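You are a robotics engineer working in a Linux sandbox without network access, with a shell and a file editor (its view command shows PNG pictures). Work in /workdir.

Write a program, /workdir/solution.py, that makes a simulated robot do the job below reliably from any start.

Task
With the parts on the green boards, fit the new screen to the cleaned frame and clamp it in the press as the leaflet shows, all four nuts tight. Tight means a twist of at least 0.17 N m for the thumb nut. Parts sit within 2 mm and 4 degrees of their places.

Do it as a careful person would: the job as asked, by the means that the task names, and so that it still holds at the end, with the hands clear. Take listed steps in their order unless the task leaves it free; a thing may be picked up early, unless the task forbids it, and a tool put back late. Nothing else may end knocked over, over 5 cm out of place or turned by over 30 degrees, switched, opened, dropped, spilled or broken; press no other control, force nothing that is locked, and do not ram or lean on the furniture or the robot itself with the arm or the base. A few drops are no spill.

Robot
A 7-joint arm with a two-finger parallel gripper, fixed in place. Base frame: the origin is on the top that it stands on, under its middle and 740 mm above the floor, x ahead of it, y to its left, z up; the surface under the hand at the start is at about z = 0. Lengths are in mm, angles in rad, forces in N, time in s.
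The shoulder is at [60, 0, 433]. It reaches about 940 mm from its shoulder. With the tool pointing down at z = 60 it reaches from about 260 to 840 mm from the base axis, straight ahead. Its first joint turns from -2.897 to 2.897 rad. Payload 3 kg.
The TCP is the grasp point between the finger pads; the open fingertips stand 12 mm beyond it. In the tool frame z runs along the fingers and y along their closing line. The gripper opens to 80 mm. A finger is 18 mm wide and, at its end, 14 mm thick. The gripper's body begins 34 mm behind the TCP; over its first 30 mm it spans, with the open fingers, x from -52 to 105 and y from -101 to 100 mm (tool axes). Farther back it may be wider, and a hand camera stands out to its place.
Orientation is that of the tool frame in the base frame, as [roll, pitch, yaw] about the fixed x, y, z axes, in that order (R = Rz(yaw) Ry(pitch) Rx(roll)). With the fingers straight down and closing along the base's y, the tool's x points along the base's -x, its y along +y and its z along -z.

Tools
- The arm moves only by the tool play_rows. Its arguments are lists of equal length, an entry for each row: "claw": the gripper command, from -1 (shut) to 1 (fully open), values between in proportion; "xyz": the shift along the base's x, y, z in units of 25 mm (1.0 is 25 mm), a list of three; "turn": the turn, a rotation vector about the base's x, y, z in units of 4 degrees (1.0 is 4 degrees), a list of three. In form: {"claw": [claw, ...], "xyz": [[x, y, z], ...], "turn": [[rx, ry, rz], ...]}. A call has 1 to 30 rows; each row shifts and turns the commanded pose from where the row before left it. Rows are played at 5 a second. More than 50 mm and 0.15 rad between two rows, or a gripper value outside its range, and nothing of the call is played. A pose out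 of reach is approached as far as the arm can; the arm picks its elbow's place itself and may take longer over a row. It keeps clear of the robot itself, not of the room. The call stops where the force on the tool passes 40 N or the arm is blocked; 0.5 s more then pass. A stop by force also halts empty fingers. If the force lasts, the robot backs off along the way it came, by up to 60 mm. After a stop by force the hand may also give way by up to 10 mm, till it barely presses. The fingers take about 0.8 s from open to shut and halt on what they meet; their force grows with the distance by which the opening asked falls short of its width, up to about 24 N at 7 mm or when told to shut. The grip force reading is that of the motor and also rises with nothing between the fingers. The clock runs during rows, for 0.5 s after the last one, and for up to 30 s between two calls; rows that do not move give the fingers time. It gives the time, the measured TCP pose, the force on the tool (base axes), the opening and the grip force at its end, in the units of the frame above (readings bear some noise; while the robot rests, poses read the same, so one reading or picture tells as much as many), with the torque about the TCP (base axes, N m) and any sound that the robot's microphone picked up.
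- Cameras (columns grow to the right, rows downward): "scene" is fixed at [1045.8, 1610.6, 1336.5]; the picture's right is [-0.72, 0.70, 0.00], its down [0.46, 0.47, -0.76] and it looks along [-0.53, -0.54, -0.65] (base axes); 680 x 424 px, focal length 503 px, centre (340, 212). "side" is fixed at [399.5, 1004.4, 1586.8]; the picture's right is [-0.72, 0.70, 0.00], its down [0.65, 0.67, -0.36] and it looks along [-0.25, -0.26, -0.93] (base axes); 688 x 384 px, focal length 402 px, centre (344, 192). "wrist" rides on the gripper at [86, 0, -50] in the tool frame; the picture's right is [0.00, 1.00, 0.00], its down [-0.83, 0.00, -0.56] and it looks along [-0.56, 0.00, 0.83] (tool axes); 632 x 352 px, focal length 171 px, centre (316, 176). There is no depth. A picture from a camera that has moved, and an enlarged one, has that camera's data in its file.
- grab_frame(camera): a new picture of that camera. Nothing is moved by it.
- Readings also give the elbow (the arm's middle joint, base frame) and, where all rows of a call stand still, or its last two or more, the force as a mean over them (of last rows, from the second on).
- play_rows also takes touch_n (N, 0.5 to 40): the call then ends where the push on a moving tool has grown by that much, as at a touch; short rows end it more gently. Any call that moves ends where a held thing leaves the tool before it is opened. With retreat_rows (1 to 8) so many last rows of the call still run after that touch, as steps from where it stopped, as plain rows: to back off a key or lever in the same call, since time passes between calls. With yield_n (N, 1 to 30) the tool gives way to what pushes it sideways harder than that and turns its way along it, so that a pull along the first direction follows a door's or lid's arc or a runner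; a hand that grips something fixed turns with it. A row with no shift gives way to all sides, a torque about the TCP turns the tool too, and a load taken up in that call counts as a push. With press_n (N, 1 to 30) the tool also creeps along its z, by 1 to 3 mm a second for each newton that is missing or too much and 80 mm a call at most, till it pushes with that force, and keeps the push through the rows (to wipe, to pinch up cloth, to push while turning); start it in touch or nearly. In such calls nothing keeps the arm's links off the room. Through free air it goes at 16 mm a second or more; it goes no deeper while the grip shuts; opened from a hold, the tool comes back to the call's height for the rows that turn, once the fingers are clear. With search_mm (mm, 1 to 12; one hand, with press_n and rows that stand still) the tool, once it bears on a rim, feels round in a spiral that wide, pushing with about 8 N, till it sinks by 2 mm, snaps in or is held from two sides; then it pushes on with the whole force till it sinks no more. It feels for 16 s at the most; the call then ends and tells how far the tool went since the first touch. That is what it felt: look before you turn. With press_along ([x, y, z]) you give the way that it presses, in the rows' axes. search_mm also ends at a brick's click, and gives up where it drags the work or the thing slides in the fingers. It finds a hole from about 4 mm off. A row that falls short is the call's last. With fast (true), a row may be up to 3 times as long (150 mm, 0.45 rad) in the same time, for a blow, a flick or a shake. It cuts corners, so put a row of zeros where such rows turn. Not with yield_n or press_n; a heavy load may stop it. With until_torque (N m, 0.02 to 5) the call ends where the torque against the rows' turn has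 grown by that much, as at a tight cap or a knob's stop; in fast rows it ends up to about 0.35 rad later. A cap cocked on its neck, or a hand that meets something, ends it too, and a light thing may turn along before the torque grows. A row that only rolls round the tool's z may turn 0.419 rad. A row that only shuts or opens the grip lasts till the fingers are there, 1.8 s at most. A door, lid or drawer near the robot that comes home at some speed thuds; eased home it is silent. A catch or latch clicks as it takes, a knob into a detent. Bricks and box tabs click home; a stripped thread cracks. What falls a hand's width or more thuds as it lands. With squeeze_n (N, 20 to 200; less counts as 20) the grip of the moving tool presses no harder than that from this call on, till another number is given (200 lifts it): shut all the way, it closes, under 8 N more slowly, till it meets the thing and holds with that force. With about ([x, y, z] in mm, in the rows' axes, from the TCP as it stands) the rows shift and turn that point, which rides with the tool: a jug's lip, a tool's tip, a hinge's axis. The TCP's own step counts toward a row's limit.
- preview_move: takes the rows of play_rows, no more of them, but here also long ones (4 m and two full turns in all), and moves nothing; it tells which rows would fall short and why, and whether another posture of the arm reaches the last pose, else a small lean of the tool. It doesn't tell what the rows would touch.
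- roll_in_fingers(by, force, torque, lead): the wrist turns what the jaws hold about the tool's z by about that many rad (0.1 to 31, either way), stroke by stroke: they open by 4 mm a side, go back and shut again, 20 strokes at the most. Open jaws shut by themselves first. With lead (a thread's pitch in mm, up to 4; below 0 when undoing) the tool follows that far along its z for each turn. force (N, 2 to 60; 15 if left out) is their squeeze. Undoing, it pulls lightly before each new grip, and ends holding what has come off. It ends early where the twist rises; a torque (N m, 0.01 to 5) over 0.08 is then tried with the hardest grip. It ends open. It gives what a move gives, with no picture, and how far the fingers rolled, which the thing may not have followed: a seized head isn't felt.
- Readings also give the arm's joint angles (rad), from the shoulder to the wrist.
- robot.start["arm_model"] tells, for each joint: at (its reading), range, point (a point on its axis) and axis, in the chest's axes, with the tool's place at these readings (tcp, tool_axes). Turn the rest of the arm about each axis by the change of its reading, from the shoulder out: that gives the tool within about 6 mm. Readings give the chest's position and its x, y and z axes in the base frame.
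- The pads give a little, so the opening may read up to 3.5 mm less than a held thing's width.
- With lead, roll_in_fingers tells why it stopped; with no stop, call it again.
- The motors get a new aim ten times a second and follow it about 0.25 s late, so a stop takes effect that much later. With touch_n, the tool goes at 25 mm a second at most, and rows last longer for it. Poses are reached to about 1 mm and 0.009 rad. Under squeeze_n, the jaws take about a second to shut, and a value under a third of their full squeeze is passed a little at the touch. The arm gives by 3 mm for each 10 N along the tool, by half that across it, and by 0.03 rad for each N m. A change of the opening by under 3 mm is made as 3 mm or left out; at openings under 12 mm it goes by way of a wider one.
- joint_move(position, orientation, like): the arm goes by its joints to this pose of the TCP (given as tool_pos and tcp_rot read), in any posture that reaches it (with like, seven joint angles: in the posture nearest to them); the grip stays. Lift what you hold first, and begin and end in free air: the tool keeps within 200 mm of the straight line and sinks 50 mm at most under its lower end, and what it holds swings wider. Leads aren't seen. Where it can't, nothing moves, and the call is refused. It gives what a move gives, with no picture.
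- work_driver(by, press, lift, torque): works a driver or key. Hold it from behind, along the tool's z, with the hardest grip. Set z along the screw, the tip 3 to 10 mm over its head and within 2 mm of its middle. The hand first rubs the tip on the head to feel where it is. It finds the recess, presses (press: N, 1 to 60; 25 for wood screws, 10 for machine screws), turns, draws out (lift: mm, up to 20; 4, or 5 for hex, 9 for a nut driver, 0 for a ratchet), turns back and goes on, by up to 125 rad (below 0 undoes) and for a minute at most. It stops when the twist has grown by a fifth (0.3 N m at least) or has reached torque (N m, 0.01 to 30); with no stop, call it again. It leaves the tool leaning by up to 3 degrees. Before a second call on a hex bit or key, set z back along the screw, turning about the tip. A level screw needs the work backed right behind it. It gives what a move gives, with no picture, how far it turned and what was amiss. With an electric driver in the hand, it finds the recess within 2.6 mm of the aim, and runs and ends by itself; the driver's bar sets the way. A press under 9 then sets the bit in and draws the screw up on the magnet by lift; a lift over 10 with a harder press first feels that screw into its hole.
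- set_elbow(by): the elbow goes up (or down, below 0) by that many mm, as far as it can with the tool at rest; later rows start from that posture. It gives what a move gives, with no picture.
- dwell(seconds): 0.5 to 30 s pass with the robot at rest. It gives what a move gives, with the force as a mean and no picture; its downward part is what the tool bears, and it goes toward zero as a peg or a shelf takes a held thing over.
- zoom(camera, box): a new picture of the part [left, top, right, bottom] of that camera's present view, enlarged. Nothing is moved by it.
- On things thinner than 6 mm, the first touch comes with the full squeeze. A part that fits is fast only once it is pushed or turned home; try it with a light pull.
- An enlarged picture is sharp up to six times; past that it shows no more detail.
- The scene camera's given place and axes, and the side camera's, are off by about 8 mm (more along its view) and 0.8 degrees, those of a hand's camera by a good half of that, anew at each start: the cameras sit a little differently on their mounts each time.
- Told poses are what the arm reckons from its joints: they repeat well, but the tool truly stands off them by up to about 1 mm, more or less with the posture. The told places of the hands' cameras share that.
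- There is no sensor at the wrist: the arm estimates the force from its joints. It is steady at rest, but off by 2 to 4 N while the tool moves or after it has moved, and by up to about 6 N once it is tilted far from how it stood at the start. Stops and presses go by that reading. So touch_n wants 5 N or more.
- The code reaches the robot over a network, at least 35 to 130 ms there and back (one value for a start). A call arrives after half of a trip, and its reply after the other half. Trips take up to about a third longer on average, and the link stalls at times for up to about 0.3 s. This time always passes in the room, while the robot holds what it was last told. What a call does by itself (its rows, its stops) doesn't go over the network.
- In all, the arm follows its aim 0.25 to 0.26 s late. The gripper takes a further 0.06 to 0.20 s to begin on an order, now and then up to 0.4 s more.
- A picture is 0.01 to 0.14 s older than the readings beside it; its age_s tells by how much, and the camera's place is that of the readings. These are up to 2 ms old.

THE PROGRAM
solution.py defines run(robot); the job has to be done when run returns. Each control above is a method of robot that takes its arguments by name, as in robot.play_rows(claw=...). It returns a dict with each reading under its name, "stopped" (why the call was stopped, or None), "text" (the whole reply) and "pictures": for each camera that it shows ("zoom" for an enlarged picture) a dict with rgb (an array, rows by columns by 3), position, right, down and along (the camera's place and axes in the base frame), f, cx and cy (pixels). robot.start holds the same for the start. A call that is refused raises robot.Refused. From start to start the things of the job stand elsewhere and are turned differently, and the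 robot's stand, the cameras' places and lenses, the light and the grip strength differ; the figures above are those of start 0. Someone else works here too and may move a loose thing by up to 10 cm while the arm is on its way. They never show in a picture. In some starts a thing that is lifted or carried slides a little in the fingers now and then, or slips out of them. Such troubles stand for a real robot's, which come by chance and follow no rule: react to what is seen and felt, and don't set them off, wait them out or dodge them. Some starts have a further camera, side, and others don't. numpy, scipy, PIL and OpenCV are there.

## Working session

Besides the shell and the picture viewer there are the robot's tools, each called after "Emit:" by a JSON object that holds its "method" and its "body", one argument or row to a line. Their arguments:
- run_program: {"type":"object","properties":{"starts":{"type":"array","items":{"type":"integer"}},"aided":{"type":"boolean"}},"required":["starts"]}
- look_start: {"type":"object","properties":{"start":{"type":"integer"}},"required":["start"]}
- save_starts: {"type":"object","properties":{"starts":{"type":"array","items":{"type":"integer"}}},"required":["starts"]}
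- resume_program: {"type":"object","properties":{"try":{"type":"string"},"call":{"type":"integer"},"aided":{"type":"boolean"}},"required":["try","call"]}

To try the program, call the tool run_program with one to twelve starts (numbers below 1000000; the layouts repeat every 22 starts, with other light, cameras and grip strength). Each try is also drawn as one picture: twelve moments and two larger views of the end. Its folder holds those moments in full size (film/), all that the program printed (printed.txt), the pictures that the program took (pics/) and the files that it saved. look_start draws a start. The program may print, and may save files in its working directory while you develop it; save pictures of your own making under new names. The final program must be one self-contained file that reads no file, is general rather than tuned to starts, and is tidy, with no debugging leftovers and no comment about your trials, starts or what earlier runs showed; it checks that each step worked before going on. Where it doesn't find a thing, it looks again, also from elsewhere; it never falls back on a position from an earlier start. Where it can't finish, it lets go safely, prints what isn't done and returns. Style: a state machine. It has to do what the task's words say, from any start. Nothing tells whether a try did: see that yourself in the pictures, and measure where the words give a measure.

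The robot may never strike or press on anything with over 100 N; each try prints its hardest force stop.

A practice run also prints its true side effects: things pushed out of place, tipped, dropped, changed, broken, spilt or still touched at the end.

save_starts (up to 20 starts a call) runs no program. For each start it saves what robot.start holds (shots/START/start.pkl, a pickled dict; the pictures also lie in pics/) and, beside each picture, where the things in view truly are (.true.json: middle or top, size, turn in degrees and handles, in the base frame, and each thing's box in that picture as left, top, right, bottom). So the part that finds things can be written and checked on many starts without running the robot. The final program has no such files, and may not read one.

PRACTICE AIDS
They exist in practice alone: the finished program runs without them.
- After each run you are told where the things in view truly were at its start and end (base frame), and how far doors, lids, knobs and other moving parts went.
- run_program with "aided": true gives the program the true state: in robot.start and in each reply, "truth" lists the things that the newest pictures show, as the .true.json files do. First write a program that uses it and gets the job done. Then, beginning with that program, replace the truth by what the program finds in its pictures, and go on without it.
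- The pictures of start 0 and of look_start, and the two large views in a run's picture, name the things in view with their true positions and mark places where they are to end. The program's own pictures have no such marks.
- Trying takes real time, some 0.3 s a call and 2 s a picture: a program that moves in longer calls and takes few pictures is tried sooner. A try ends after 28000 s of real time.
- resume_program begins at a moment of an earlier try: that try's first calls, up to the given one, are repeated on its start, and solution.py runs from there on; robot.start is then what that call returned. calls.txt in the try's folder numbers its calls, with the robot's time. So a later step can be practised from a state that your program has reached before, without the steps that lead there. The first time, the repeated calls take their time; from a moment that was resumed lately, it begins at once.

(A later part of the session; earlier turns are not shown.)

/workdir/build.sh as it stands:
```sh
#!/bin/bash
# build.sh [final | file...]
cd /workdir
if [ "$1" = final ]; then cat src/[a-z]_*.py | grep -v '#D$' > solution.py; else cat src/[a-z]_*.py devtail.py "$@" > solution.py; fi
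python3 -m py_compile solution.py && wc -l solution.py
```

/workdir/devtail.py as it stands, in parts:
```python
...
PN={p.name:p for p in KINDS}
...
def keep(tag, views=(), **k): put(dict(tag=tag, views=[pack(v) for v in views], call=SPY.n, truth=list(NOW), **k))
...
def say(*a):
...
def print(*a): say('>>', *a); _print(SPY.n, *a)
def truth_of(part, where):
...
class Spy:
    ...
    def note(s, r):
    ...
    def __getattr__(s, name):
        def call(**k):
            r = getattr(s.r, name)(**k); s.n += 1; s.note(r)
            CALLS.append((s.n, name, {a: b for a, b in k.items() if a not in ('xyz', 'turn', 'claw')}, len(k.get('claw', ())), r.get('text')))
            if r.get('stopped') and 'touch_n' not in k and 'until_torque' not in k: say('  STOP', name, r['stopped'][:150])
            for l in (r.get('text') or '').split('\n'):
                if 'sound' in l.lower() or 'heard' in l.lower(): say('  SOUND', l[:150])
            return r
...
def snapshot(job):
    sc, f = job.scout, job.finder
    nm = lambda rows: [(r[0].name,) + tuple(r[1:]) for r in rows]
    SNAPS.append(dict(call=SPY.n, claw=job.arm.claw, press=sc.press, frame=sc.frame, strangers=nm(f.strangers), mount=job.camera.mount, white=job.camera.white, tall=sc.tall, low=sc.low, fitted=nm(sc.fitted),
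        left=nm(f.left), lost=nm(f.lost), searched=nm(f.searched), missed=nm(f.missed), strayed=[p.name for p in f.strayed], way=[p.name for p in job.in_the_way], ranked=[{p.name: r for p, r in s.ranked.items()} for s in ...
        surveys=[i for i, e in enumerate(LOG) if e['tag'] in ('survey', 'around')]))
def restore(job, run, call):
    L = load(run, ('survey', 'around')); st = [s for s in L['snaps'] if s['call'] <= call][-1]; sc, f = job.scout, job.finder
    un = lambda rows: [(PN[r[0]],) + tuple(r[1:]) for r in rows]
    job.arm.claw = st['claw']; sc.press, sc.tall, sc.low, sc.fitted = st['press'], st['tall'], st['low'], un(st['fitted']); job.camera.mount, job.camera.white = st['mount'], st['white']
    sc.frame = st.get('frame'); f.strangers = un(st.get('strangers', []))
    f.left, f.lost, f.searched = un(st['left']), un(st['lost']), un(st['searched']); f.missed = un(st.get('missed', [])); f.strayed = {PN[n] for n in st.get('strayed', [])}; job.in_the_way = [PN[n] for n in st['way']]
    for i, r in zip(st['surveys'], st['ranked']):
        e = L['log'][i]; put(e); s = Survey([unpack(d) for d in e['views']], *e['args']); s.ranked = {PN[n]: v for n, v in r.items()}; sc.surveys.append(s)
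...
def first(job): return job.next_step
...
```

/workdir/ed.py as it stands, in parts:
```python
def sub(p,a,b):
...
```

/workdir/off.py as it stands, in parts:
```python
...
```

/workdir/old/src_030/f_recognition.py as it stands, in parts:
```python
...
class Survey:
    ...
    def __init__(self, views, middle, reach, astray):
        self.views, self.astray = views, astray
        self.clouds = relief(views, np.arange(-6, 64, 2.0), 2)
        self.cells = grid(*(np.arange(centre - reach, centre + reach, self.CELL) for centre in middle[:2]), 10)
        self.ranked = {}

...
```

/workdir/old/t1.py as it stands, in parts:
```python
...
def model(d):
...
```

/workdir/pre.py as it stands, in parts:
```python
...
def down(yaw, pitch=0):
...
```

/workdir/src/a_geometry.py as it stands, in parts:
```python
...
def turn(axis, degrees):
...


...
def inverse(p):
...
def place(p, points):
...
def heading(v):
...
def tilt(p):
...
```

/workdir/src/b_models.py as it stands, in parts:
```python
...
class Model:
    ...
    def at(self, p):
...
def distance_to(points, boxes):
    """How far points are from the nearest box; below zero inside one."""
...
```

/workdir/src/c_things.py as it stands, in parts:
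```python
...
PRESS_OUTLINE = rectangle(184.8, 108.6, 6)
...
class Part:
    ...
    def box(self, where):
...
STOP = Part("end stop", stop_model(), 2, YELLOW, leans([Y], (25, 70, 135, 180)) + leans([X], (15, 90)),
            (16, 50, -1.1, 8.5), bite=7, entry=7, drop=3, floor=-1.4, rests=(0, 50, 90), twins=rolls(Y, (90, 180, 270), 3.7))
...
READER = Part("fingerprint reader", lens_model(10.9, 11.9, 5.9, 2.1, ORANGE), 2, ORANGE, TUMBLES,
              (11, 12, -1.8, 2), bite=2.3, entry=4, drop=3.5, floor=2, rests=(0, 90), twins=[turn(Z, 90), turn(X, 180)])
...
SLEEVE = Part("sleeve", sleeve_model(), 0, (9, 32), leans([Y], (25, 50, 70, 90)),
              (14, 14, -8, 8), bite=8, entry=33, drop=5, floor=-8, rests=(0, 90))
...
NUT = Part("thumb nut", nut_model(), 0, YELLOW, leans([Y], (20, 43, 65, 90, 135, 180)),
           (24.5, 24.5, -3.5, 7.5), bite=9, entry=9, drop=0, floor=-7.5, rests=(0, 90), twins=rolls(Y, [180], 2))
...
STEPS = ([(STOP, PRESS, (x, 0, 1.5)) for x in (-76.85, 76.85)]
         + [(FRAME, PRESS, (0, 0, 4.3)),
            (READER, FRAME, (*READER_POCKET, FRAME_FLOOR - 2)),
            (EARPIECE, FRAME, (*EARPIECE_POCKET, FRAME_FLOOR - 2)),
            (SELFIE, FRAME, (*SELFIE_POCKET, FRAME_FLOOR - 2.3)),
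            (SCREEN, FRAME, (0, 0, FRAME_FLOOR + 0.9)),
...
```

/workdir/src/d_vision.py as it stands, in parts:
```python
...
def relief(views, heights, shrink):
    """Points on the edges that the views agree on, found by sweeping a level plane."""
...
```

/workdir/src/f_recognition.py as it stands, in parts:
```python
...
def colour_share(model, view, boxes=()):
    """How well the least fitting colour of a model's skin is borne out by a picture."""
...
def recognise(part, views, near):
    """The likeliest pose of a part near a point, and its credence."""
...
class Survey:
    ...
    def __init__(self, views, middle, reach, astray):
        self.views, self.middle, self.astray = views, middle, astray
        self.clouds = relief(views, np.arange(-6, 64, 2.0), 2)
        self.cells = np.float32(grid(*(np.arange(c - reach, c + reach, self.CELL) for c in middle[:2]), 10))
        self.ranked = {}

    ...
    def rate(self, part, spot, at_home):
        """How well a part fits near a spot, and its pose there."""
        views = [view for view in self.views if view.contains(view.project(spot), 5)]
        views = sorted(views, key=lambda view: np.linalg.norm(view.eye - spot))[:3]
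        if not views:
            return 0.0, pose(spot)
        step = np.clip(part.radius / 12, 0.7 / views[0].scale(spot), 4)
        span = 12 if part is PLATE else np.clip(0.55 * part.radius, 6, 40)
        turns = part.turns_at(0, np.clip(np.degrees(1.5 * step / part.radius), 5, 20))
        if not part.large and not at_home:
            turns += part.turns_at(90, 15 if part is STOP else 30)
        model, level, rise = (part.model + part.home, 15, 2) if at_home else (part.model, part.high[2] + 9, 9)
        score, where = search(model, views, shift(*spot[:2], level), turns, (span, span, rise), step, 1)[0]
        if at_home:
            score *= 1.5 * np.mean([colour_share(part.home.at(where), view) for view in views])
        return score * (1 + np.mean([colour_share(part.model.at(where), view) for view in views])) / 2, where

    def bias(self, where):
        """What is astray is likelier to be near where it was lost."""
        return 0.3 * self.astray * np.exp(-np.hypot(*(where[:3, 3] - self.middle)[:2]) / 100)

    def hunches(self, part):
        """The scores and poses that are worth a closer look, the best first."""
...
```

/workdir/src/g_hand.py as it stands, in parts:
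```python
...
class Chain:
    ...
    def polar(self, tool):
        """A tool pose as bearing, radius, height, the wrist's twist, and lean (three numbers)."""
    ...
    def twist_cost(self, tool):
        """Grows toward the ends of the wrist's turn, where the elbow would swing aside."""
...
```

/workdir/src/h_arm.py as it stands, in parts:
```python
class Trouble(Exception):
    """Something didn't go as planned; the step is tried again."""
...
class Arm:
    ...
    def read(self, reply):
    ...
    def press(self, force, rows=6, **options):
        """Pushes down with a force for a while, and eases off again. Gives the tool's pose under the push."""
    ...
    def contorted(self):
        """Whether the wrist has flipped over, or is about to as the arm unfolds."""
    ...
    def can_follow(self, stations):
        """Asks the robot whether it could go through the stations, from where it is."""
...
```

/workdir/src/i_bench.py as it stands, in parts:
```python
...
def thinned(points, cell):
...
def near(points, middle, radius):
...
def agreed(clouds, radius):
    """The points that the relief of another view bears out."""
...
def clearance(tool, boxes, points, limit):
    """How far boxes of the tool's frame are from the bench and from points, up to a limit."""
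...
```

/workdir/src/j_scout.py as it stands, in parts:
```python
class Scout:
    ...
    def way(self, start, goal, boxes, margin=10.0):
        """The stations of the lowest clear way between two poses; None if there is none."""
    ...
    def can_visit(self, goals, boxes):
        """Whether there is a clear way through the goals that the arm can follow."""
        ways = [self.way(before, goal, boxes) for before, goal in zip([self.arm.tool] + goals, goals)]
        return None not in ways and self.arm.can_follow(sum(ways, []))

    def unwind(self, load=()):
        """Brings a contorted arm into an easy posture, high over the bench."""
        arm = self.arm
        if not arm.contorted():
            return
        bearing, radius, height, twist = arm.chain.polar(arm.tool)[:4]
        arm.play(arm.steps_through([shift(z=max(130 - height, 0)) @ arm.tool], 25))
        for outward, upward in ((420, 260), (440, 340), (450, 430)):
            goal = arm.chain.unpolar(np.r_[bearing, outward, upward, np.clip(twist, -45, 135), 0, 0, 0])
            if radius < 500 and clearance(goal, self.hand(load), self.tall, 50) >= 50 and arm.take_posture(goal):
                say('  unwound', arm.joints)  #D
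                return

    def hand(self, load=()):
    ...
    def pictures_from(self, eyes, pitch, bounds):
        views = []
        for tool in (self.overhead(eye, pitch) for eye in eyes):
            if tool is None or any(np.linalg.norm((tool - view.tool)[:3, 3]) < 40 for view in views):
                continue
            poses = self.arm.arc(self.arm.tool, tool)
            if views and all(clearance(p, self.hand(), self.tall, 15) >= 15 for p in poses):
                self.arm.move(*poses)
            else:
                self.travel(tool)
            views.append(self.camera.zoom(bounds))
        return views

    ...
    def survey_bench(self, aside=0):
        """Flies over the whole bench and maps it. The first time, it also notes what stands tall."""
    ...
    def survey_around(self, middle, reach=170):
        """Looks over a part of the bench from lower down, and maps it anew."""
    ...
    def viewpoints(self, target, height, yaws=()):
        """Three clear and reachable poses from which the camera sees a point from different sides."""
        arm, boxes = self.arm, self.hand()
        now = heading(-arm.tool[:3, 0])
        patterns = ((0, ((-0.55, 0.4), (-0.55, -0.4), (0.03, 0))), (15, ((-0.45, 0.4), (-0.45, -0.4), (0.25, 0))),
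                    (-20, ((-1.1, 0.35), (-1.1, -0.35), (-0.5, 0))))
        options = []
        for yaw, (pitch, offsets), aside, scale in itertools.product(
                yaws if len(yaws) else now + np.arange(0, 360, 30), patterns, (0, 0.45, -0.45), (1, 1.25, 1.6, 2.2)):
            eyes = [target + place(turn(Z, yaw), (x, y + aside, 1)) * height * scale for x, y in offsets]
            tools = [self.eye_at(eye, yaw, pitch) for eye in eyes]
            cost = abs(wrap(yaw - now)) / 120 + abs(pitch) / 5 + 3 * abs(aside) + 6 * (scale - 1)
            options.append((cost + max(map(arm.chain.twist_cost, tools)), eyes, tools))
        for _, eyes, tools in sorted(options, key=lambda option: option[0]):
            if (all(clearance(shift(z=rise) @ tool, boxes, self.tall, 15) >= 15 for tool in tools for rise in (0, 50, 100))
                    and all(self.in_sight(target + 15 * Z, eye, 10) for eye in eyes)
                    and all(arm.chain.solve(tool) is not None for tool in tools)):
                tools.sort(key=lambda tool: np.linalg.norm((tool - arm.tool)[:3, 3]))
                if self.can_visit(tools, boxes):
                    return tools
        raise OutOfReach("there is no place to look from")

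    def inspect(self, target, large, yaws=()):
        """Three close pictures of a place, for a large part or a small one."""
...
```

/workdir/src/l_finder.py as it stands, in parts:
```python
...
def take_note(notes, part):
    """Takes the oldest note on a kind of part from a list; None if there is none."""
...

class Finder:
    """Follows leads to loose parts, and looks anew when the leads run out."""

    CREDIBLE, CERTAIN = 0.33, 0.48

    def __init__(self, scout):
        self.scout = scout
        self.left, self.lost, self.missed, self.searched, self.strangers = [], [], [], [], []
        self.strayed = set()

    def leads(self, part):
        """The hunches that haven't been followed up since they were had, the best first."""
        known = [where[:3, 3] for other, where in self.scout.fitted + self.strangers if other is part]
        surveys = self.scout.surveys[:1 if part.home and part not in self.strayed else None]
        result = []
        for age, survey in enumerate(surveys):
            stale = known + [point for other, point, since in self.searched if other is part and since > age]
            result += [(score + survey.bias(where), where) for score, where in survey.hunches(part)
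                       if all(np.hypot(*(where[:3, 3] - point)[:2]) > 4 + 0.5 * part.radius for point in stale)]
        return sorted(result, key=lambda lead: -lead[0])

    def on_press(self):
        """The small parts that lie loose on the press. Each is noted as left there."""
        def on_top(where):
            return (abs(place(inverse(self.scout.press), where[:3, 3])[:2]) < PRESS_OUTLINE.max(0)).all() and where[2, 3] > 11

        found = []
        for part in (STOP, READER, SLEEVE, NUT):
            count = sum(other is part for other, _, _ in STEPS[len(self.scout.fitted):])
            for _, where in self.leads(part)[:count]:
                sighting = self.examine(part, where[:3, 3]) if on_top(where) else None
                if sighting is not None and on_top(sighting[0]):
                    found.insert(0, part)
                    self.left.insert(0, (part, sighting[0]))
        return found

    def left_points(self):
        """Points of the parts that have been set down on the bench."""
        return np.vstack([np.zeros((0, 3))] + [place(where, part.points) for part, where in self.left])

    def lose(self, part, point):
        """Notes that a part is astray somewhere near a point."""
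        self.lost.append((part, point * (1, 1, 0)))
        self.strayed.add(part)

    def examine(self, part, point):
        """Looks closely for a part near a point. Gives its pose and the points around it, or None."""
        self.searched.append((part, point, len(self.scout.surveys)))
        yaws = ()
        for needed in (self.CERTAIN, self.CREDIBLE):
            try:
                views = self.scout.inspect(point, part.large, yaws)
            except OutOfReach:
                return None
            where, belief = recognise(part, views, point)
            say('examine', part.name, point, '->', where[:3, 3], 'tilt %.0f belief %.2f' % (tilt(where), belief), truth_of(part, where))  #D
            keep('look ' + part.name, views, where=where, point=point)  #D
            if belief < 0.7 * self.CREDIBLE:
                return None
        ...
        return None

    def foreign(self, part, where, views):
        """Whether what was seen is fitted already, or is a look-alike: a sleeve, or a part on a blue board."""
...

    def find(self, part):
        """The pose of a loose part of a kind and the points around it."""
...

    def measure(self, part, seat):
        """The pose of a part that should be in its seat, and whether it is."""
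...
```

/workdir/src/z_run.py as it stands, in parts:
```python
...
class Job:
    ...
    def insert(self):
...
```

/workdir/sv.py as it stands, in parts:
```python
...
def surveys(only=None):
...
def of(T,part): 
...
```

```bash
cd /workdir && cat src/g_hand.py src/i_bench.py sv.py chain.py; cat ed.py; cat S
```

```text
# ----------------------------------------------------------------------------------------------
# The robot's own shape and reach.
# ----------------------------------------------------------------------------------------------

TIP = 12.0
HAND_BOXES = [box((-32, -101, -110), (32, 101, -34)), box((-53, -35, -90), (-32, 35, -44)),
              box((32, -30, -100), (97, 30, -48)), box((97, -30, -100), (112, 30, -60)),
              box((-62, -62, -300), (62, 62, -110))]


def finger_boxes(opening, tip=TIP):
    steps = ((9, 0, 14.4, -6.5, tip), (10, 4, 20, -14, -6.5), (11, 8, 26, -34, -14))
    return [box((-x, side * (opening / 2 + inner), back), (x, side * (opening / 2 + outer), front))
            for x, inner, outer, back, front in steps for side in (1, -1)]


def finger_model(opening):
    """The edges of the fingers that the wrist camera sees, in the tool's frame."""
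    lines = (((9.0, 9.39, -5.5), (9.0, 9.39, 8.2), Y, -1), ((8.87, 14.29, -5.5), (8.87, 14.29, 8.2), Y, 0),
             ((9.0, 1.5, 9.17), (9.0, 8.4, 9.17), Z, -1), ((-8.0, 1.5, -6.22), (-8.0, 7.0, -6.22), -Z, -1),
             ((9.2, 17.0, -8.63), (10.24, 23.51, -20.0), Y, 0))
    model = Model()
    for start, end, outward, contrast in lines:
        model += edge_model(np.linspace(start, end, 12), unit(np.subtract(end, start)), X, X, outward, 0, contrast)
    model += skin_model(np.linspace((9, 3, -4), (9, 7, 7), 8), X, DARK)
    model = model.at(shift(y=opening / 2))
    return model + model.at(np.diag([1.0, -1, 1, 1]))


class Chain:
    """The arm's kinematics, for telling what is in easy reach."""

    def __init__(self, start):
        model, chest = start["arm_model"], np.array(start["chest position"])
        self.at, self.axes = np.array(model["at"]), unit(model["axis"])
        self.points = np.array(model["point"]) + chest
        self.low, self.high = np.transpose(model["range"])
        self.tool = pose(model["tcp"] + chest, Rotation.from_matrix(np.transpose(model["tool_axes"])).as_matrix())
        self.shoulder = self.points[0]

    def forward(self, joints):
        """The tool's pose and how it moves with each joint."""
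        link, points, axes = np.eye(4), [], []
        rotations = Rotation.from_rotvec(self.axes * (joints - self.at)[:, None]).as_matrix()
        for rotation, point, axis in zip(rotations, self.points, self.axes):
            points.append(place(link, point))
            axes.append(link[:3, :3] @ axis)
            link = link @ pose(point - rotation @ point, rotation)
        tool = link @ self.tool
        return tool, np.c_[np.cross(axes, tool[:3, 3] - points), axes].T

    def polar(self, tool):
        """A tool pose as bearing, radius, height, the wrist's twist, and lean (three numbers)."""
        away = tool[:3, 3] - self.shoulder
        lean = unit(np.cross(-Z, tool[:3, 2])) * np.radians(angle(-Z, tool[:3, 2]))
        yaw = heading(Rotation.from_rotvec(-lean).apply(-tool[:3, 0]))
        return np.r_[heading(away), np.hypot(*away[:2]), tool[2, 3], wrap(yaw - heading(away) - 45) + 45, lean]

    def unpolar(self, values):
        bearing, radius, height, twist = values[:4]
        position = self.shoulder * (1, 1, 0) + place(turn(Z, bearing), (radius, 0, height))
        return nudge(np.r_[position, values[4:]]) @ tool_down(bearing + twist)

    def twist_cost(self, tool):
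        """Grows toward the ends of the wrist's turn, where the elbow would swing aside."""
        return max(abs(self.polar(tool)[3] - 45) - 100, 0) / 12

    def solve(self, goal):
        """Joint angles with the elbow up that hold the tool at a pose; None if it is out of reach."""
        values = self.polar(goal)
        joints = np.array([np.radians(values[0]), 0.5, 0, 2.0, 0, 0.7, -np.radians(values[3])])
        across = place(turn(Z, values[0]), Y)
        in_plane = self.unpolar(np.r_[values[:4], across * (across @ values[4:])])
        weights = np.array([1, 1, 1, 300, 300, 300])
        low, high = self.low + (0.1, 0.1, 0.1, 0.55, 0.1, 0.02, 0.15), self.high - (0.1, 0.1, 0.1, 0.02, 0.1, 0.1, 0.15)
        for target, rounds in ((in_plane, 8), (goal, 30)):
            for _ in range(rounds):
                tool, change = self.forward(joints)
                error, change = difference(target, tool) * weights, change * weights[:, None]
                if np.linalg.norm(error) < 0.5:
                    break
                held = ((joints <= low) | (joints >= high)) * 1e4
                step = np.linalg.solve(change.T @ change + np.diag(50 + held), change.T @ error)
                joints = np.clip(joints + step * min(1, 0.4 / abs(step).max()), low, high)
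        return joints if np.linalg.norm(error) < 0.5 else None


# ----------------------------------------------------------------------------------------------
# What stands on the bench, as points, and ways through the room that keep clear of it.
# ----------------------------------------------------------------------------------------------

STAND = box((-215, -145, 65), (155, 220, 105))


def thinned(points, cell):
    return points[np.unique(np.round(points / cell), axis=0, return_index=True)[1]]


def near(points, middle, radius):
    return points[np.hypot(*(points - middle)[:, :2].T) < radius]


def agreed(clouds, radius):
    """The points that the relief of another view bears out."""
    trees = [cKDTree(cloud) for cloud in clouds]
    kept = []
    for cloud in clouds:
        near = sum(np.isfinite(tree.query(cloud, [3], distance_upper_bound=radius)[0][:, 0]) for tree in trees)
        kept.append(cloud[near >= 2])
    return np.vstack(kept)


def clusters(points, gap):
    """The points in groups that lie more than a gap apart."""
    pairs = cKDTree(points).query_pairs(gap, output_type="ndarray")
    links = coo_matrix((np.ones(len(pairs)), pairs.T), (len(points),) * 2)
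    count, labels = connected_components(links, directed=False)
    return [points[labels == label] for label in range(count)]


def tall_things(points):
    """The outsides of leaflets and other large things, closed down to the bench."""
    hulls = [np.zeros((0, 3))]
    points = thinned(points[(points[:, 2] > 28) & (distance_to(points, [STAND]) > 25)], 5)
    for group in clusters(points, 12):
        if (group[:, 2] > 80).sum() > 100:
            hull = ConvexHull(np.vstack([group, group * (1, 1, 0)]), qhull_options="QJ")
            low, high = hull.min_bound - 20, hull.max_bound + 20
            cells = np.mgrid[low[0]:high[0]:7, low[1]:high[1]:7, 20:high[2]:7].reshape(3, -1).T
            outside = np.full(len(cells), -np.inf)
            for face in hull.equations:
                outside = np.maximum(outside, cells @ face[:3] + face[3])
            hulls.append(cells[abs(outside) < 5])
    return np.vstack(hulls)


def back_wall(press, things):
    """The wall that runs along the bench, taken to be close behind the things that stand on it."""
    behind = place(inverse(press), things)[:, 1].min(initial=-300) - 45
    return place(press, grid(np.arange(-700, 600, 20), np.arange(20, 760, 20), behind).reshape(-1, 3)[:, [0, 2, 1]])


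def box_skin(middle, half, step):
    outline = rectangle(2 * half[0], 2 * half[1])
    return place(middle, (wall(outline, -half[2], half[2], step) + patch(outline, half[2], step)).skin[:, POINT])


def robot_skin(shoulder):
    """The stand and the arm's foot."""
    return np.vstack([box_skin(*STAND, 8), wall(circle(150, shoulder[:2]), 105, shoulder[2] + 70, 12).skin[:, POINT]])


def lowest(tool, boxes):
    return min(place(tool, middle[:3, 3])[2] - abs(tool[2, :3] @ middle[:3, :3]) @ half for middle, half in boxes)


def clearance(tool, boxes, points, limit):
    """How far boxes of the tool's frame are from the bench and from points, up to a limit."""
    bottom = lowest(tool, boxes)
    local = place(inverse(tool), points[points[:, 2] > bottom - limit])
    result = min(bottom, limit)
    for middle, half in boxes:
        near = local[(abs(local - middle[:3, 3]) < abs(middle[:3, :3]) @ half + limit).all(1)]
        result = distance_to(near, [(middle, half)]).min(initial=result)
    return result
exec(open('off.py').read())
from truthtab import truth as _truth
def surveys(only=None):
    for f in sorted(glob.glob('surv/*.pkl'),key=lambda f:int(f.split('start')[1][:-4])):
        n=int(f.split('start')[1][:-4])
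        if only and n not in only: continue
        d=pickle.load(open(f,'rb')); e=d['e']; S=Survey.__new__(Survey)
        S.views,S.middle,S.astray,S.clouds,S.ranked=views(e),e['args'][0],False,d['clouds'],{}
        S.cells=np.float32(grid(*(np.arange(c-620,c+620,2.0) for c in S.middle[:2]),10)); S.press=e['press']; S.low=e['low']; S.tall=e['tall']
        T={(t['name'],tuple(np.round(np.array(t['centre'][:2])/6))):t for t in _truth(n)}
        yield n,S,list(T.values())
def of(T,part): 
    out=[]
    for t in T:
        if NAMES.get(t['name']) is part and all(np.linalg.norm(np.subtract(t['centre'],o['centre']))>6 for o in out): out.append(t)
    return out
exec(open('off.py').read())
# offline: random lying poses, follow the relays until a direct plan exists
run,call,seed=sys.argv[1],int(sys.argv[2]),int(sys.argv[3]); job,L=offline(run,call); sc=job.scout; rng=np.random.default_rng(seed)
say=lambda *a: None
def settle(part,w):
    rest=min(part.rests,key=lambda r:abs(r-tilt(w)+8)); ax=np.cross(Z,w[:3,2])
    if np.linalg.norm(ax)>1e-3: w=moved(w,np.r_[0,0,0,unit(ax)*np.radians(rest-tilt(w))])
    return shift(z=1-place(w,part.points)[:,2].min())@w
tree=cKDTree(np.vstack([sc.low[sc.low[:,2]>3],sc.press_points(),sc.tall])[:,:2])
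for k in range(int(sys.argv[4])):
    part,tl,step=[(STOP,90,0),(SLEEVE,90,8),(NUT,90,13),(STOP,180,1),(NUT,180,14),(READER,90,3),(READER,180,3)][k%7]
    while True:
        p=place(sc.press,(rng.uniform(-350,150),rng.uniform(-170,300),0))
        if tree.query(p[:2])[0]>part.radius+8 and 200<job.arm.chain.polar(pose(p))[1]<750: break
    w=shift(*p[:2])@turn(Z,rng.uniform(0,360))@turn(Y,tl); w=shift(z=1-place(w,part.points)[:,2].min())@w
    sc.frame=sc.press@shift(z=4.3); sc.fitted=[(q,(sc.press if a is PRESS else sc.frame)@shift(*s)) for q,a,s in STEPS[:step]]
    _,a,s=STEPS[step]; job.part,job.seat=part,(sc.press if a is PRESS else sc.frame)@shift(*s); out=[]; t0=time.process_time()
    for n in range(6):
        job.where,job.points,job.barred,job.direct=w,sc.low,[],False
        try:
            if tilt(w)<=(60 if part is STOP else 20) and job.plan_direct()==job.pick: out.append('direct(%.0f/%.0f)'%tuple(angle((x@job.grip.hold)[:3,2],-Z) for x in (w,job.goal))); break
            job.plan_aside()
        except Trouble as x: out.append('FAIL'); break
        out.append('w%.0f(%.0f/%.0f)->%.0f'%(job.grip.width,*[angle((x@job.grip.hold)[:3,2],-Z) for x in (w,job.goal)],tilt(job.goal))); w=settle(part,job.goal)
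    else: out.append('LOOP')
    print(part.name,tl,np.round(place(inverse(sc.press),p)[:2]),'r%.0f'%job.arm.chain.polar(pose(p))[1],*out,'%.0fs'%(time.process_time()-t0),flush=True)
def sub(p,a,b):
    import glob
    p=glob.glob('/workdir/src/'+p+'*')[0] if '.' not in p else p; s=open(p).read(); assert s.count(a)==1,(p,a,s.count(a)); open(p,'w').write(s.replace(a,b))
#!/bin/bash
awk -v a=${2:-0} -v b=${3:-99999} '$1>=a && $1<=b' /workdir/runs/$1/said.txt | grep -E "${4:-.}" | cut -c1-${W:-160}
```

```bash
cd /workdir && tail -qn1 runs/030*/printed.txt runs/031*/printed.txt | cut -c1-100; grep -h "examine sleeve" runs/0[23]*/said.txt | awk '{print}' | sed -E 's/.*tilt ([0-9]+) belief ([0-9.]+) (.*)/\2 \1 \3/' | sort -n | awk '$1>0.25' | head -50; cat src/e_fitting.py | sed -n 1,127p
```

```text
calls 166 cpu 193 t 553.2
calls 175 cpu 241 t 619.0
calls 1050 cpu 535 t 2976.8
calls 569 cpu 481 t 1503.5
calls 476 cpu 432 t 1420.5
peak 276 calls 758 cpu 457 t 1093.5
peak 224 calls 376 cpu 259 t 539.3
peak 223 calls 313 cpu 245 t 463.6
peak 214 calls 3574 cpu 1515 t 2250.4
peak 259 calls 554 cpu 457 t 795.7
peak 217 calls 284 cpu 235 t 452.7
peak 204 calls 183 cpu 874 t 701.0
peak 216 calls 376 cpu 266 t 571.5
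peak 214 calls 355 cpu 266 t 578.1
peak 228 calls 417 cpu 345 t 713.9
peak 288 calls 1533 cpu 841 t 1932.6
peak 490 calls 2530 cpu 1388 t 3250.1
0.26 73 T[,93.9,192.3,-14.5] t0 y0
0.26 90 T[-170.4,-145.1,,-10.3] t180 y0
0.26 90 T[-170.5,-145.1,,,-9.6] t180 y0
0.26 90 T[-25.8,783.1,,-6.9] t90 y0
0.26 90 T[-26.4,512.6,,-5.5] t90 y0
0.26 90 T[-32.3,531.4,-12.1] t90 y0
0.26 90 T[-32.4,531.3,-10.7] t90 y0
0.26 90 T[-32.6,531.1,-11.4] t90 y0
0.26 90 T[-33.1,531.1,,-7.2] t90 y0
0.27 90 T[-129.6,-193.0,,-10.5] t0 y0
0.27 90 T[-170.5,-145.0,,-10.5] t180 y0
0.27 90 T[-26.0,772.6,,-7.5] t90 y0
0.27 90 T[-29.4,822.2,,,4.7] t90 y0
0.27 90 T[-31.5,532.9,,-4.1] t90 y0
0.27 90 T[256.5,-24.8,,-4.0] t0 y0
0.27 90 T[446.1,335.2,,-7.2] t0 y0
0.28 90 T[-170.5,-144.9,,-10.1] t180 y0
0.28 90 T[-43.1,784.6,,-6.1] t90 y0
0.28 90 T[-44.9,696.6,,-7.4] t90 y0
0.29 89 T[-26.2,772.9,,-2.1] t90 y0
0.29 89 T[-43.7,681.2,-12.5] t90 y0
0.29 90 T[,-4.3,782.6,,-8.4] t90 y0
0.29 90 T[,-5.0,782.5,,-8.1] t90 y0
0.29 90 T[-170.3,-144.9,,-10.0] t180 y0
0.29 90 T[-170.3,-145.0,,-10.3] t180 y0
0.29 90 T[-25.9,772.3,,-6.9] t90 y0
0.29 90 T[-45.2,683.0,,-5.3] t90 y0
0.29 90 T[-47.0,784.9,,-8.5] t90 y0
0.30 90 T[,-4.4,772.4,,-8.9] t90 y0
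0.30 90 T[,-5.3,773.1,,-8.5] t90 y0
0.30 90 T[-25.4,773.3,,-8.0] t90 y0
0.30 90 T[-45.2,528.8,,-4.4] t90 y0
0.30 90 T[-45.4,667.4,,-7.2] t90 y0
0.31 90 T[,-4.9,782.5,,-9.3] t90 y0
0.31 90 T[,-6.0,692.8,,-9.2] t90 y0
0.31 90 T[-170.1,-145.2,,,-9.8] t180 y0
0.31 90 T[-44.1,667.0,,-7.8] t90 y0
0.32 90 T[-43.7,694.9,,-7.4] t90 y0
0.32 90 T[-45.0,696.1,,-6.7] t90 y0
0.32 90 T[-45.6,694.2,,-9.4] t90 y0
0.33 90 T[-26.0,773.1,,-8.7] t90 y0
0.33 90 T[-26.1,773.0,,-8.1] t90 y0
0.33 90 T[-44.4,667.0,,-8.8] t90 y0
0.33 90 T[-44.8,695.7,,-7.7] t90 y0
0.33 90 T[-45.4,694.5,,-7.2] t90 y0
0.35 90 T[-44.4,667.5,,-8.4] t90 y0
0.35 90 T[-45.2,695.3,,-7.5] t90 y0
0.36 90 T[-26.1,772.9,,-7.4] t90 y0
0.36 90 T[-44.1,695.5,,-9.4] t90 y0
0.37 90 T[-45.5,667.0,,-8.2] t90 y0


def shade(image):
    """The picture on a scale on which a shadow counts for less than a change of colour."""
    return np.log(image + 40) @ np.float32(2.5 * np.eye(3) - 0.5)


def match_edges(view, edges, reach):
    """Looks across each edge sample, reach mm either way, for an edge in the picture.

    Gives the samples that are in the picture, the normals of the planes through the eye that
    hold the edges found, and how clear those edges are (0 to 1).
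    """
    pixels = view.project(edges[:, POINT])
    inside = view.contains(pixels, 4)
    edges, pixels = edges[inside], pixels[inside]
    points = edges[:, POINT]
    if not len(points):
        return points, points, np.zeros(0)
    tangent = unit(view.project(points + 0.01 * edges[:, TANGENT]) - pixels)
    normal = tangent[:, ::-1] * (1, -1)
    outward = view.project(points + 0.01 * edges[:, OUTWARD]) - pixels
    normal *= np.where((outward * normal).sum(1) < 0, -1, 1)[:, None]
    span = max(reach * view.scale(points.mean(0)), 1.5)
    step = max(span / 10, 0.5)
    offsets = step * np.arange(-round(span / step) - 2, round(span / step) + 3)
    line = pixels[:, None] + offsets[:, None] * normal[:, None]
    left, middle, right = (view.sample(line + 2 * k * step * tangent[:, None], 0.8 * step) for k in (-1, 0, 1))
    profile = (left + middle + right) / 3
    slope = profile[:, :-2] - profile[:, 2:]
    steepness = np.linalg.norm(slope, axis=2) * np.where(edges[:, CONTRAST, None] * slope.sum(2) < 0, -1, 1)
    peak = steepness[:, 1:-1] >= np.maximum(np.maximum(steepness[:, :-2], steepness[:, 2:]), 0)
    strength = peak * np.linalg.norm(shade(profile[:, 1:-3]) - shade(profile[:, 3:-1]), axis=2)
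    rows, best = np.arange(len(points)), (np.sqrt(strength) * (1 - 0.6 * (offsets[2:-2] / span) ** 2)).argmax(1)
    before, top, after = (steepness[rows, best + i] for i in range(3))
    found = offsets[best + 2] + step * np.clip(0.5 * (before - after) / np.minimum(before - 2 * top + after, -1e-6), -1, 1)
    noise = 0.03 + np.linalg.norm(shade(left[rows, best + 2]) - shade(right[rows, best + 2]), axis=1) / 2
    clarity = strength[rows, best] ** 2 / (strength[rows, best] ** 2 + noise ** 2)
    depth = -((pixels - view.centre) * normal).sum(1) - found
    return points, unit(np.c_[normal, depth / view.f]) @ view.camera[:3, :3].T, clarity


def edge_equations(view, model, reach, boxes=()):
    """The model's edge samples, their planes, their distances from those, and weights."""
    points, planes, clarity = match_edges(view, model.seen_from(view.eye, boxes)[0], reach)
    errors = ((points - view.eye) * planes).sum(1)
    tolerance = max(reach / 2, 0.8 / view.scale(points.mean(0))) if len(points) else 1.0
    return points, planes, errors, clarity / (1 + (errors / tolerance) ** 2) ** 2


def lever(points, planes, about):
    """How the distances from the planes change with a step of the points about a place."""
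    return np.c_[planes, np.cross(points - about, planes)]


def fit(model, start, views, reaches, leeway=(30, 30, 30, 1, 1, 1), boxes=()):
    """Fits a model to pictures. Leeway is how far, in mm and rad, it is likely to be from start.

    Gives the pose and the share of its edges that the pictures bear out.
    """
    where, spring = start, np.diag(1 / np.array(leeway, float) ** 2)
    for reach in reaches:
        matrix, pull, weights = np.zeros((6, 6)), np.zeros(6), []
        placed = model.at(where)
        for view in views:
            points, planes, errors, weight = edge_equations(view, placed, reach, boxes)
            change = lever(points, planes, where[:3, 3])
            matrix += change.T @ (change * weight[:, None]) / reach ** 2
            pull -= change.T @ (weight * errors) / reach ** 2
            weights.extend(weight)
        damping = np.diag([0.1, 0.1, 0.1, 10, 10, 10])
        where = moved(where, np.linalg.solve(matrix + spring + damping, pull + spring @ difference(start, where)))
    return where, np.sum(weights) / max(len(weights), 10)


def feature_maps(view, points, step, colours):
    """Edge directions and colours of a picture, at a level grid of points."""
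    pixels = view.project(points)
    image = view.sample(pixels, 0.5 * step * view.scale(points.mean((0, 1))))
    shades, thirds = shade(image), np.full(3, 1 / 3, "f4")
    slope = (cv2.Sobel(shades, -1, 1, 0) + 1j * cv2.Sobel(shades, -1, 0, 1)) / 8
    either, signed = slope ** 2 @ thirds, slope @ thirds
    either, signed = either / (abs(either) + 0.03 ** 2), signed / (abs(signed) + 0.03)
    maps = [either.real, either.imag, signed.real, signed.imag] + [likeness(image, c) for c in colours]
    inside = view.contains(pixels)
    return [cv2.GaussianBlur(np.float32(m * inside), (0, 0), 0.7) for m in maps]


def search(model, views, frame, turns, spans, step, count=4):
    """The best poses of a model, with their scores, among the given turns and all shifts of up
    to spans along the axes of a frame whose z points to the cameras' side."""
    colours = np.unique(model.skin[model.skin[:, COLOUR] >= 0, COLOUR])
    nx, ny, nz = (int(np.ceil(span / step)) for span in spans)
    rim = int(1.3 * np.linalg.norm(model.edges[:, POINT], axis=1).max() / step) + 2
    cells = [step * np.arange(-n - rim, n + rim + 1) for n in (nx, ny)]
    heights = step * np.arange(-nz, nz + 1)
    windows = []
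    for view in views:
        maps = np.array([feature_maps(view, place(frame, grid(*cells, z)), step, colours) for z in heights])
        windows.append(np.lib.stride_tricks.sliding_window_view(maps, (2 * ny + 1, 2 * nx + 1), (2, 3)))
    results = []
    for turned in turns:
        placed, total = model.at(turned), 0
        for view, window in zip(views, windows):
            eye = place(inverse(frame), view.eye)

            def flat(points):
                return (eye + (points - eye) * eye[2] / (eye[2] - points[:, 2:]))[:, :2] / step

            edges, skin = (rows[::len(rows) // 70 + 1] for rows in placed.seen_from(eye))
            spots = flat(edges[:, POINT])
            normal = unit(flat(edges[:, POINT] + 0.01 * edges[:, TANGENT]) - spots) @ (-1j, 1)
            normal *= np.sign((((flat(edges[:, POINT] + 0.01 * edges[:, OUTWARD]) - spots) @ (1, 1j)) / normal).real)
            signed = edges[:, CONTRAST] != 0
            wanted = np.where(signed, -edges[:, CONTRAST] * normal, normal ** 2) / max(len(edges), 1)
            channels = np.r_[2 * signed, 2 * signed + 1, 4 + np.searchsorted(colours, skin[:, COLOUR])]
            weights = np.r_[wanted.real, wanted.imag, np.full(len(skin), 0.5 / max(len(skin), 1))]
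            columns, rows = np.clip(np.round(np.r_[spots, spots, flat(skin[:, POINT])]), -rim, rim).astype(int).T + rim
            total = total + np.einsum("s,hsyx->hyx", np.float32(weights), window[:, channels, rows, columns])
        k, j, i = np.unravel_index(total.argmax(), total.shape)
        results.append((total.max() / len(views), frame @ shift((i - nx) * step, (j - ny) * step, heights[k]) @ turned))
    best = []
    for score, where in sorted(results, key=lambda result: -result[0]):
        apart = (difference(where, other) for _, other in best)
        if len(best) < count and all(np.linalg.norm(d[:3]) > 4 * step or np.linalg.norm(d[3:]) > 0.35 for d in apart):
            best.append((score, where))
    return best
```

```bash
cd /workdir && grep -h "examine sleeve" runs/0[23]*/said.txt | sed -E 's/.*tilt ([0-9]+) belief ([0-9.]+) (.*)/\2 \1 \3/' | sort -n | awk '$1>0.36' | head -16; grep -n "def distance_to" -A12 src/b_models.py; cat > /tmp/iso.py <<'E'
exec(open('sv.py').read())
def isolation(S,part,where):
    P=np.vstack(S.clouds); top=place(where,part.points)[:,2].max()
    P=near(P[P[:,2]>top-6],where[:3,3],2.1*part.radius)
    return len(near(P,where[:3,3],part.radius))/(len(P)+20)
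for n,S,T in surveys([0,6,7,8,9,11]):
    t0=time.process_time(); H=S.hunches(SLEEVE); tr=of(T,SLEEVE); out=[]
    for s,w in H:
        d=min(np.hypot(*(np.array(t['centre'])-w[:3,3])[:2]) for t in tr)
        out.append((s*(0.5+isolation(S,SLEEVE,w)),s,d<9))
    out.sort(reverse=True)
    print(n,len(tr),' '.join('%.2f(%.2f)%s'%(a,b,'T' if c else '') for a,b,c in out[:8]),'%.0fs'%(time.process_time()-t0),flush=True)
E
python3 /tmp/iso.py
```

```text
0.37 90 T[-45.5,667.0,,-8.2] t90 y0
0.38 90 T[-25.6,782.4,,-7.9] t90 y0
0.38 90 T[-26.1,782.5,,-8.1] t90 y0
0.43 90 T[,-4.3,781.4,,-8.8] t90 y0
0.44 0 T[-0.1,,0.3,-0.7] t0 y0
0.45 90 T[,0.5,-0.4,-0.4] t90 y0
0.46 0 T[,0.2,,0.1,-0.2] t180 y0
0.46 90 T[,0.3,-0.2,-0.4] t90 y0
0.47 90 T[,0.0,-0.2,-0.6] t90 y0
0.47 90 T[,0.3,,0.1,-1.3] t90 y0
0.50 90 T[0.1,0.3,0.2] t90 y0
0.51 0 T[-0.0,-0.4,-0.6] t0 y0
0.52 0 T[-0.3,-0.7,-0.7] t0 y0
0.52 90 T[,0.3,-0.5,,0.7] t90 y0
0.53 0 T[,0.1,,0.3,-0.6] t180 y0
0.53 0 T[,0.2,-0.5,,0.3] t0 y0
56:def distance_to(points, boxes):
57-    """How far points are from the nearest box; below zero inside one."""
58-    result = np.full(len(points), np.inf)
59-    for middle, half in boxes:
60-        beyond = abs(place(inverse(middle), points)) - half
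61-        gap = np.linalg.norm(np.maximum(beyond, 0), axis=1) + np.minimum(beyond.max(1), 0)
62-        result = np.minimum(result, gap)
63-    return result
64-
65-
66-def rectangle(length, width, radius=0.0, centre=(0, 0)):
67-    """A counter-clockwise outline."""
68-    points = []
0 4 1.49(1.21)T 1.38(1.17)T 1.36(1.23)T 1.30(1.21)T 0.73(0.55) 0.71(0.81) 0.69(0.56) 0.66(0.67) 60s
6 4 1.52(1.11)T 1.42(1.22)T 1.41(1.15)T 0.88(0.84)T 0.70(0.73) 0.66(0.77) 0.63(0.72) 0.60(0.73) 58s
7 3 1.47(1.26)T 1.41(1.12) 1.04(1.04)T 0.89(0.87)T 0.74(0.87) 0.72(0.63) 0.71(0.53) 0.70(0.79) 57s
8 1 1.63(1.16) 1.58(1.12) 1.53(1.11) 0.79(0.80)T 0.75(0.91) 0.72(0.87) 0.70(0.67) 0.68(0.81) 61s
9 4 1.41(1.09)T 1.34(1.04)T 1.15(1.05)T 0.95(0.89)T 0.87(0.70) 0.78(0.88) 0.76(0.62) 0.73(0.78) 48s
11 3 1.56(1.12) 1.48(1.22)T 1.45(1.22)T 1.28(1.00)T 0.77(0.57) 0.72(0.81) 0.70(0.54) 0.65(0.62) 55s
```

```bash
cd /workdir && cat > /tmp/e1.py <<'E'
from ed import sub
# unwinding
sub('g_', '''    def solve(self, goal):''', '''    def cramp(self, tool):
        """Grows toward the base, where the wrist passes through its straight posture."""
        return max(340 - self.polar(tool)[1], 0) / 40

    def solve(self, goal):''')
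sub('j_', '''        """Whether there is a clear way through the goals that the arm can follow."""
        ways = [self.way(before, goal, boxes) for before, goal in zip([self.arm.tool] + goals, goals)]
        return None not in ways and self.arm.can_follow(sum(ways, []))
''', '''        """Whether there is a clear way through the goals that the arm can follow. The robot is asked
        only as far as the first cramped goal, after which the arm may have to unwind."""
        self.unwind()
        ways = [self.way(before, goal, boxes) for before, goal in zip([self.arm.tool] + goals, goals)]
        count = next((i + 1 for i, goal in enumerate(goals) if self.arm.chain.cramp(goal)), len(goals))
        return None not in ways and self.arm.can_follow(sum(ways[:count], []))
''')
sub('j_', '''        arm = self.arm
        stations = self.way(arm.tool, goal, self.hand(load))
''', '''        arm = self.arm
        self.unwind(load)
        stations = self.way(arm.tool, goal, self.hand(load))
''')
sub('j_', '''            options.append((cost + max(map(arm.chain.twist_cost, tools)), eyes, tools))''',
 '''            options.append((cost + max(arm.chain.twist_cost(tool) + arm.chain.cramp(tool) for tool in tools), eyes, tools))''')
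sub('j_', '''            if views and all(clearance(p, self.hand(), self.tall, 15) >= 15 for p in poses):''',
 '''            if views and not self.arm.contorted() and all(clearance(p, self.hand(), self.tall, 15) >= 15 for p in poses):''')
# survey
sub('f_', '''        return score * (1 + np.mean([colour_share(part.model.at(where), view) for view in views])) / 2, where

    def bias(self, where):
        """What is astray is likelier to be near where it was lost."""
        return 0.3 * self.astray * np.exp(-np.hypot(*(where[:3, 3] - self.middle)[:2]) / 100)
''', '''        if part is SLEEVE:
            score *= 0.5 + self.isolation(part, where)
        return score * (1 + np.mean([colour_share(part.model.at(where), view) for view in views])) / 2, where

    def isolation(self, part, where):
        """The share that a part has of all that is as high as its top around it."""
        around = np.vstack([near(cloud, where[:3, 3], 2.1 * part.radius) for cloud in self.clouds])
        around = around[around[:, 2] > place(where, part.points)[:, 2].max() - 6]
        return len(near(around, where[:3, 3], part.radius)) / (len(around) + 20)
''')
sub('f_', '''        self.views, self.middle, self.astray = views, middle, astray
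''','''        self.views, self.astray = views, astray
''')
s=open('src/l_finder.py').read()
a=s.index('class Finder:'); b=s.index('    def foreign(')
s=s[:a]+'''class Finder:
    """Follows leads to loose parts, and looks anew when the leads run out.

    Its notes begin with a kind of part. left: where parts were last seen or set down. sighted: where
    parts have been seen. searched: where it has looked in vain. missed: the scores and points of leads
    that came to nothing. strangers: look-alikes. astray: about where a kind of part has been lost.
    A time is told as the number of surveys made until then.
    """

    CERTAIN = 0.48

    def __init__(self, scout):
        self.scout = scout
        self.left, self.sighted, self.searched, self.missed, self.strangers = [], [], [], [], []
        self.astray = {}

    def open_hunches(self, part, time):
        """The scores and points of a survey's hunches that nothing has explained since. Those in places
        that were searched before count for less."""
        known = [note for note in self.scout.fitted + self.left + self.strangers if note[0].sign == part.sign]
        known += [(other, where) for other, where, then in self.sighted if then > time and (other is part or not part.large)]
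        hunches = self.scout.surveys[time].hunches(part)
        points = np.reshape([where[:3, 3] for _, where in hunches], (-1, 3))
        for (score, _), point, gap in zip(hunches, points, distance_to(points, [other.box(where) for other, where in known])):
            looks = [then for other, spot, then in self.searched
                     if other is part and np.hypot(*(point - spot)[:2]) < 4 + 0.5 * part.radius]
            if gap > 3 and max(looks, default=0) <= time:
                yield score * 0.85 ** len(looks), point

    def leads(self, part):
        """The open hunches of all surveys, the best first. What is astray is likelier to be near where it was lost."""
        lost_at, lost_then = self.astray.get(part, (Z, np.inf))
        leads = []
        for time in range(1 if part.home and part not in self.astray else len(self.scout.surveys)):
            leads += [(score + 0.2 * (time >= lost_then) * np.exp(-np.hypot(*(point - lost_at)[:2]) / 100), score, point)
                      for score, point in self.open_hunches(part, time)]
        return [(score, point) for _, score, point in sorted(leads, key=lambda lead: -lead[0])]

    def on_press(self):
        """The small parts that lie loose on the press. Each is noted as left there."""
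        def on_top(point):
            return (abs(place(inverse(self.scout.press), point)[:2]) < PRESS_OUTLINE.max(0)).all() and point[2] > 11

        found = []
        for part in (STOP, READER, SLEEVE, NUT):
            count = sum(other is part for other, _, _ in STEPS[len(self.scout.fitted):])
            for _, point in self.leads(part)[:count]:
                sighting = self.examine(part, point) if on_top(point) else None
                if sighting is not None and on_top(sighting[0][:3, 3]):
                    found.insert(0, part)
                    self.left.insert(0, (part, sighting[0]))
                elif sighting is not None:
                    self.left.append((part, sighting[0]))
        return found

    def left_points(self):
        """Points of the parts that have been set down on the bench."""
        return np.vstack([np.zeros((0, 3))] + [place(where, part.points) for part, where in self.left])

    def lose(self, part, point):
        """Notes that a part is astray somewhere near a point."""
        self.missed.append((part, (np.inf, point)))

    def examine(self, part, point):
        """Looks closely for a part near a point. Gives its pose and the points around it, or None."""
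        time, spot, yaws = len(self.scout.surveys), point, ()
        credible = 0.42 if part is SLEEVE else 0.33
        for needed in (self.CERTAIN, credible):
            try:
                views = self.scout.inspect(spot, part.large, yaws)
            except OutOfReach:
                break
            where, belief = recognise(part, views, spot)
            say('examine', part.name, spot, '->', where[:3, 3], 'tilt %.0f belief %.2f' % (tilt(where), belief), truth_of(part, where))  #D
            keep('look ' + part.name, views, where=where, point=spot)  #D
            if belief < 0.7 * credible:
                break
            if self.foreign(part, where, views):
                self.strangers.append((part, where))
                break
            if belief >= needed:
                self.sighted.append((part, where, time))
                return where, thinned(agreed(relief(views, np.arange(-4, 50, 1.0), 2), 1.5), 1.5)
            spot, yaws = where[:3, 3], heading(-self.scout.arm.tool[:3, 0]) + np.arange(60, 301, 30)
        self.searched.append((part, point, time))
        return None

'''+s[b:]
a=s.index('    def find(self, part):'); b=s.index('    def measure(')
s=s[:a]+'''    def look_around(self, part, doubt):
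        """Surveys the place of the best lead that came to nothing, if the other leads are poor beside it.
        Tells whether it did."""
        self.missed.sort(key=lambda note: -note[1][0])
        score = next((score for other, (score, _) in self.missed if other is part), 0)
        if not score or (score < np.inf and any(other > doubt * score for other, _ in self.leads(part))):
            return False
        point = take_note(self.missed, part)[1] * (1, 1, 0)
        self.astray[part] = point, len(self.scout.surveys)
        self.scout.survey_around(point)
        return True

    def find(self, part):
        """The pose of a loose part of a kind and the points around it."""
        misses, doubt = 0, 0.8
        while misses < 18:
            strangers, where = len(self.strangers), take_note(self.left, part)
            if where is None:
                doubt = 0.7 if self.look_around(part, doubt) else doubt
                if misses in (8, 15) or not self.leads(part):
                    self.astray.setdefault(part, (Z, np.inf))
                    self.scout.survey_bench(45 * place(turn(Z, 100 * len(self.scout.surveys)), X))
                say('leads', part.name, [round(float(s), 2) for s, _ in self.leads(part)[:7]])  #D
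            score, point = next(iter(self.leads(part)), (0, None)) if where is None else (np.inf, where[:3, 3])
            if point is None:
                break
            sighting = self.examine(part, point)
            if sighting is not None:
                self.astray.pop(part, None)
                return sighting
            if score == np.inf or len(self.strangers) == strangers:
                self.missed.append((part, (score, point)))
                misses, doubt = misses + 1, doubt + 0.07
        raise Trouble(f"no {part.name} is to be found")

'''+s[b:]
open('src/l_finder.py','w').write(s)
sub('devtail.py', '''left=nm(f.left), lost=nm(f.lost), searched=nm(f.searched), missed=nm(f.missed), strayed=[p.name for p in f.strayed], way''', '''left=nm(f.left), sighted=nm(f.sighted), searched=nm(f.searched), missed2=nm(f.missed), astray={p.name: v for p, v in f.astray.items()}, way''')
sub('devtail.py', '''f.left, f.lost, f.searched = un(st['left']), un(st['lost']), un(st['searched']); f.missed = un(st.get('missed', [])); f.strayed = {PN[n] for n in st.get('strayed', [])};''', '''f.left, f.sighted, f.searched = un(st['left']), un(st.get('sighted', [])), un(st['searched']); f.missed = un(st.get('missed2', [])); f.astray = {PN[n]: v for n, v in st.get('astray', {}).items()};''')
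sub('devtail.py', '''            r = getattr(s.r, name)(**k); s.n += 1; s.note(r)
''', '''            if s.n > CAP or time.process_time() > CPUCAP: raise RuntimeError('dev cap')
            r = getattr(s.r, name)(**k); s.n += 1; s.note(r)
''')
sub('devtail.py', '''S6 = ''', '''CAP, CPUCAP = 1800, 1300
S6 = ''')
E
python3 /tmp/e1.py && ./build.sh && grep -n "refused\|CREDIBLE" src/*.py
```

```text
2436 solution.py
src/z_run.py:18:        self.direct = self.refused = False
src/z_run.py:153:        return self.give_up if self.tries > self.TRIES else self.look_over_press if self.refused else self.locate
src/z_run.py:157:        self.refused = False
src/z_run.py:178:            self.refused = True
```

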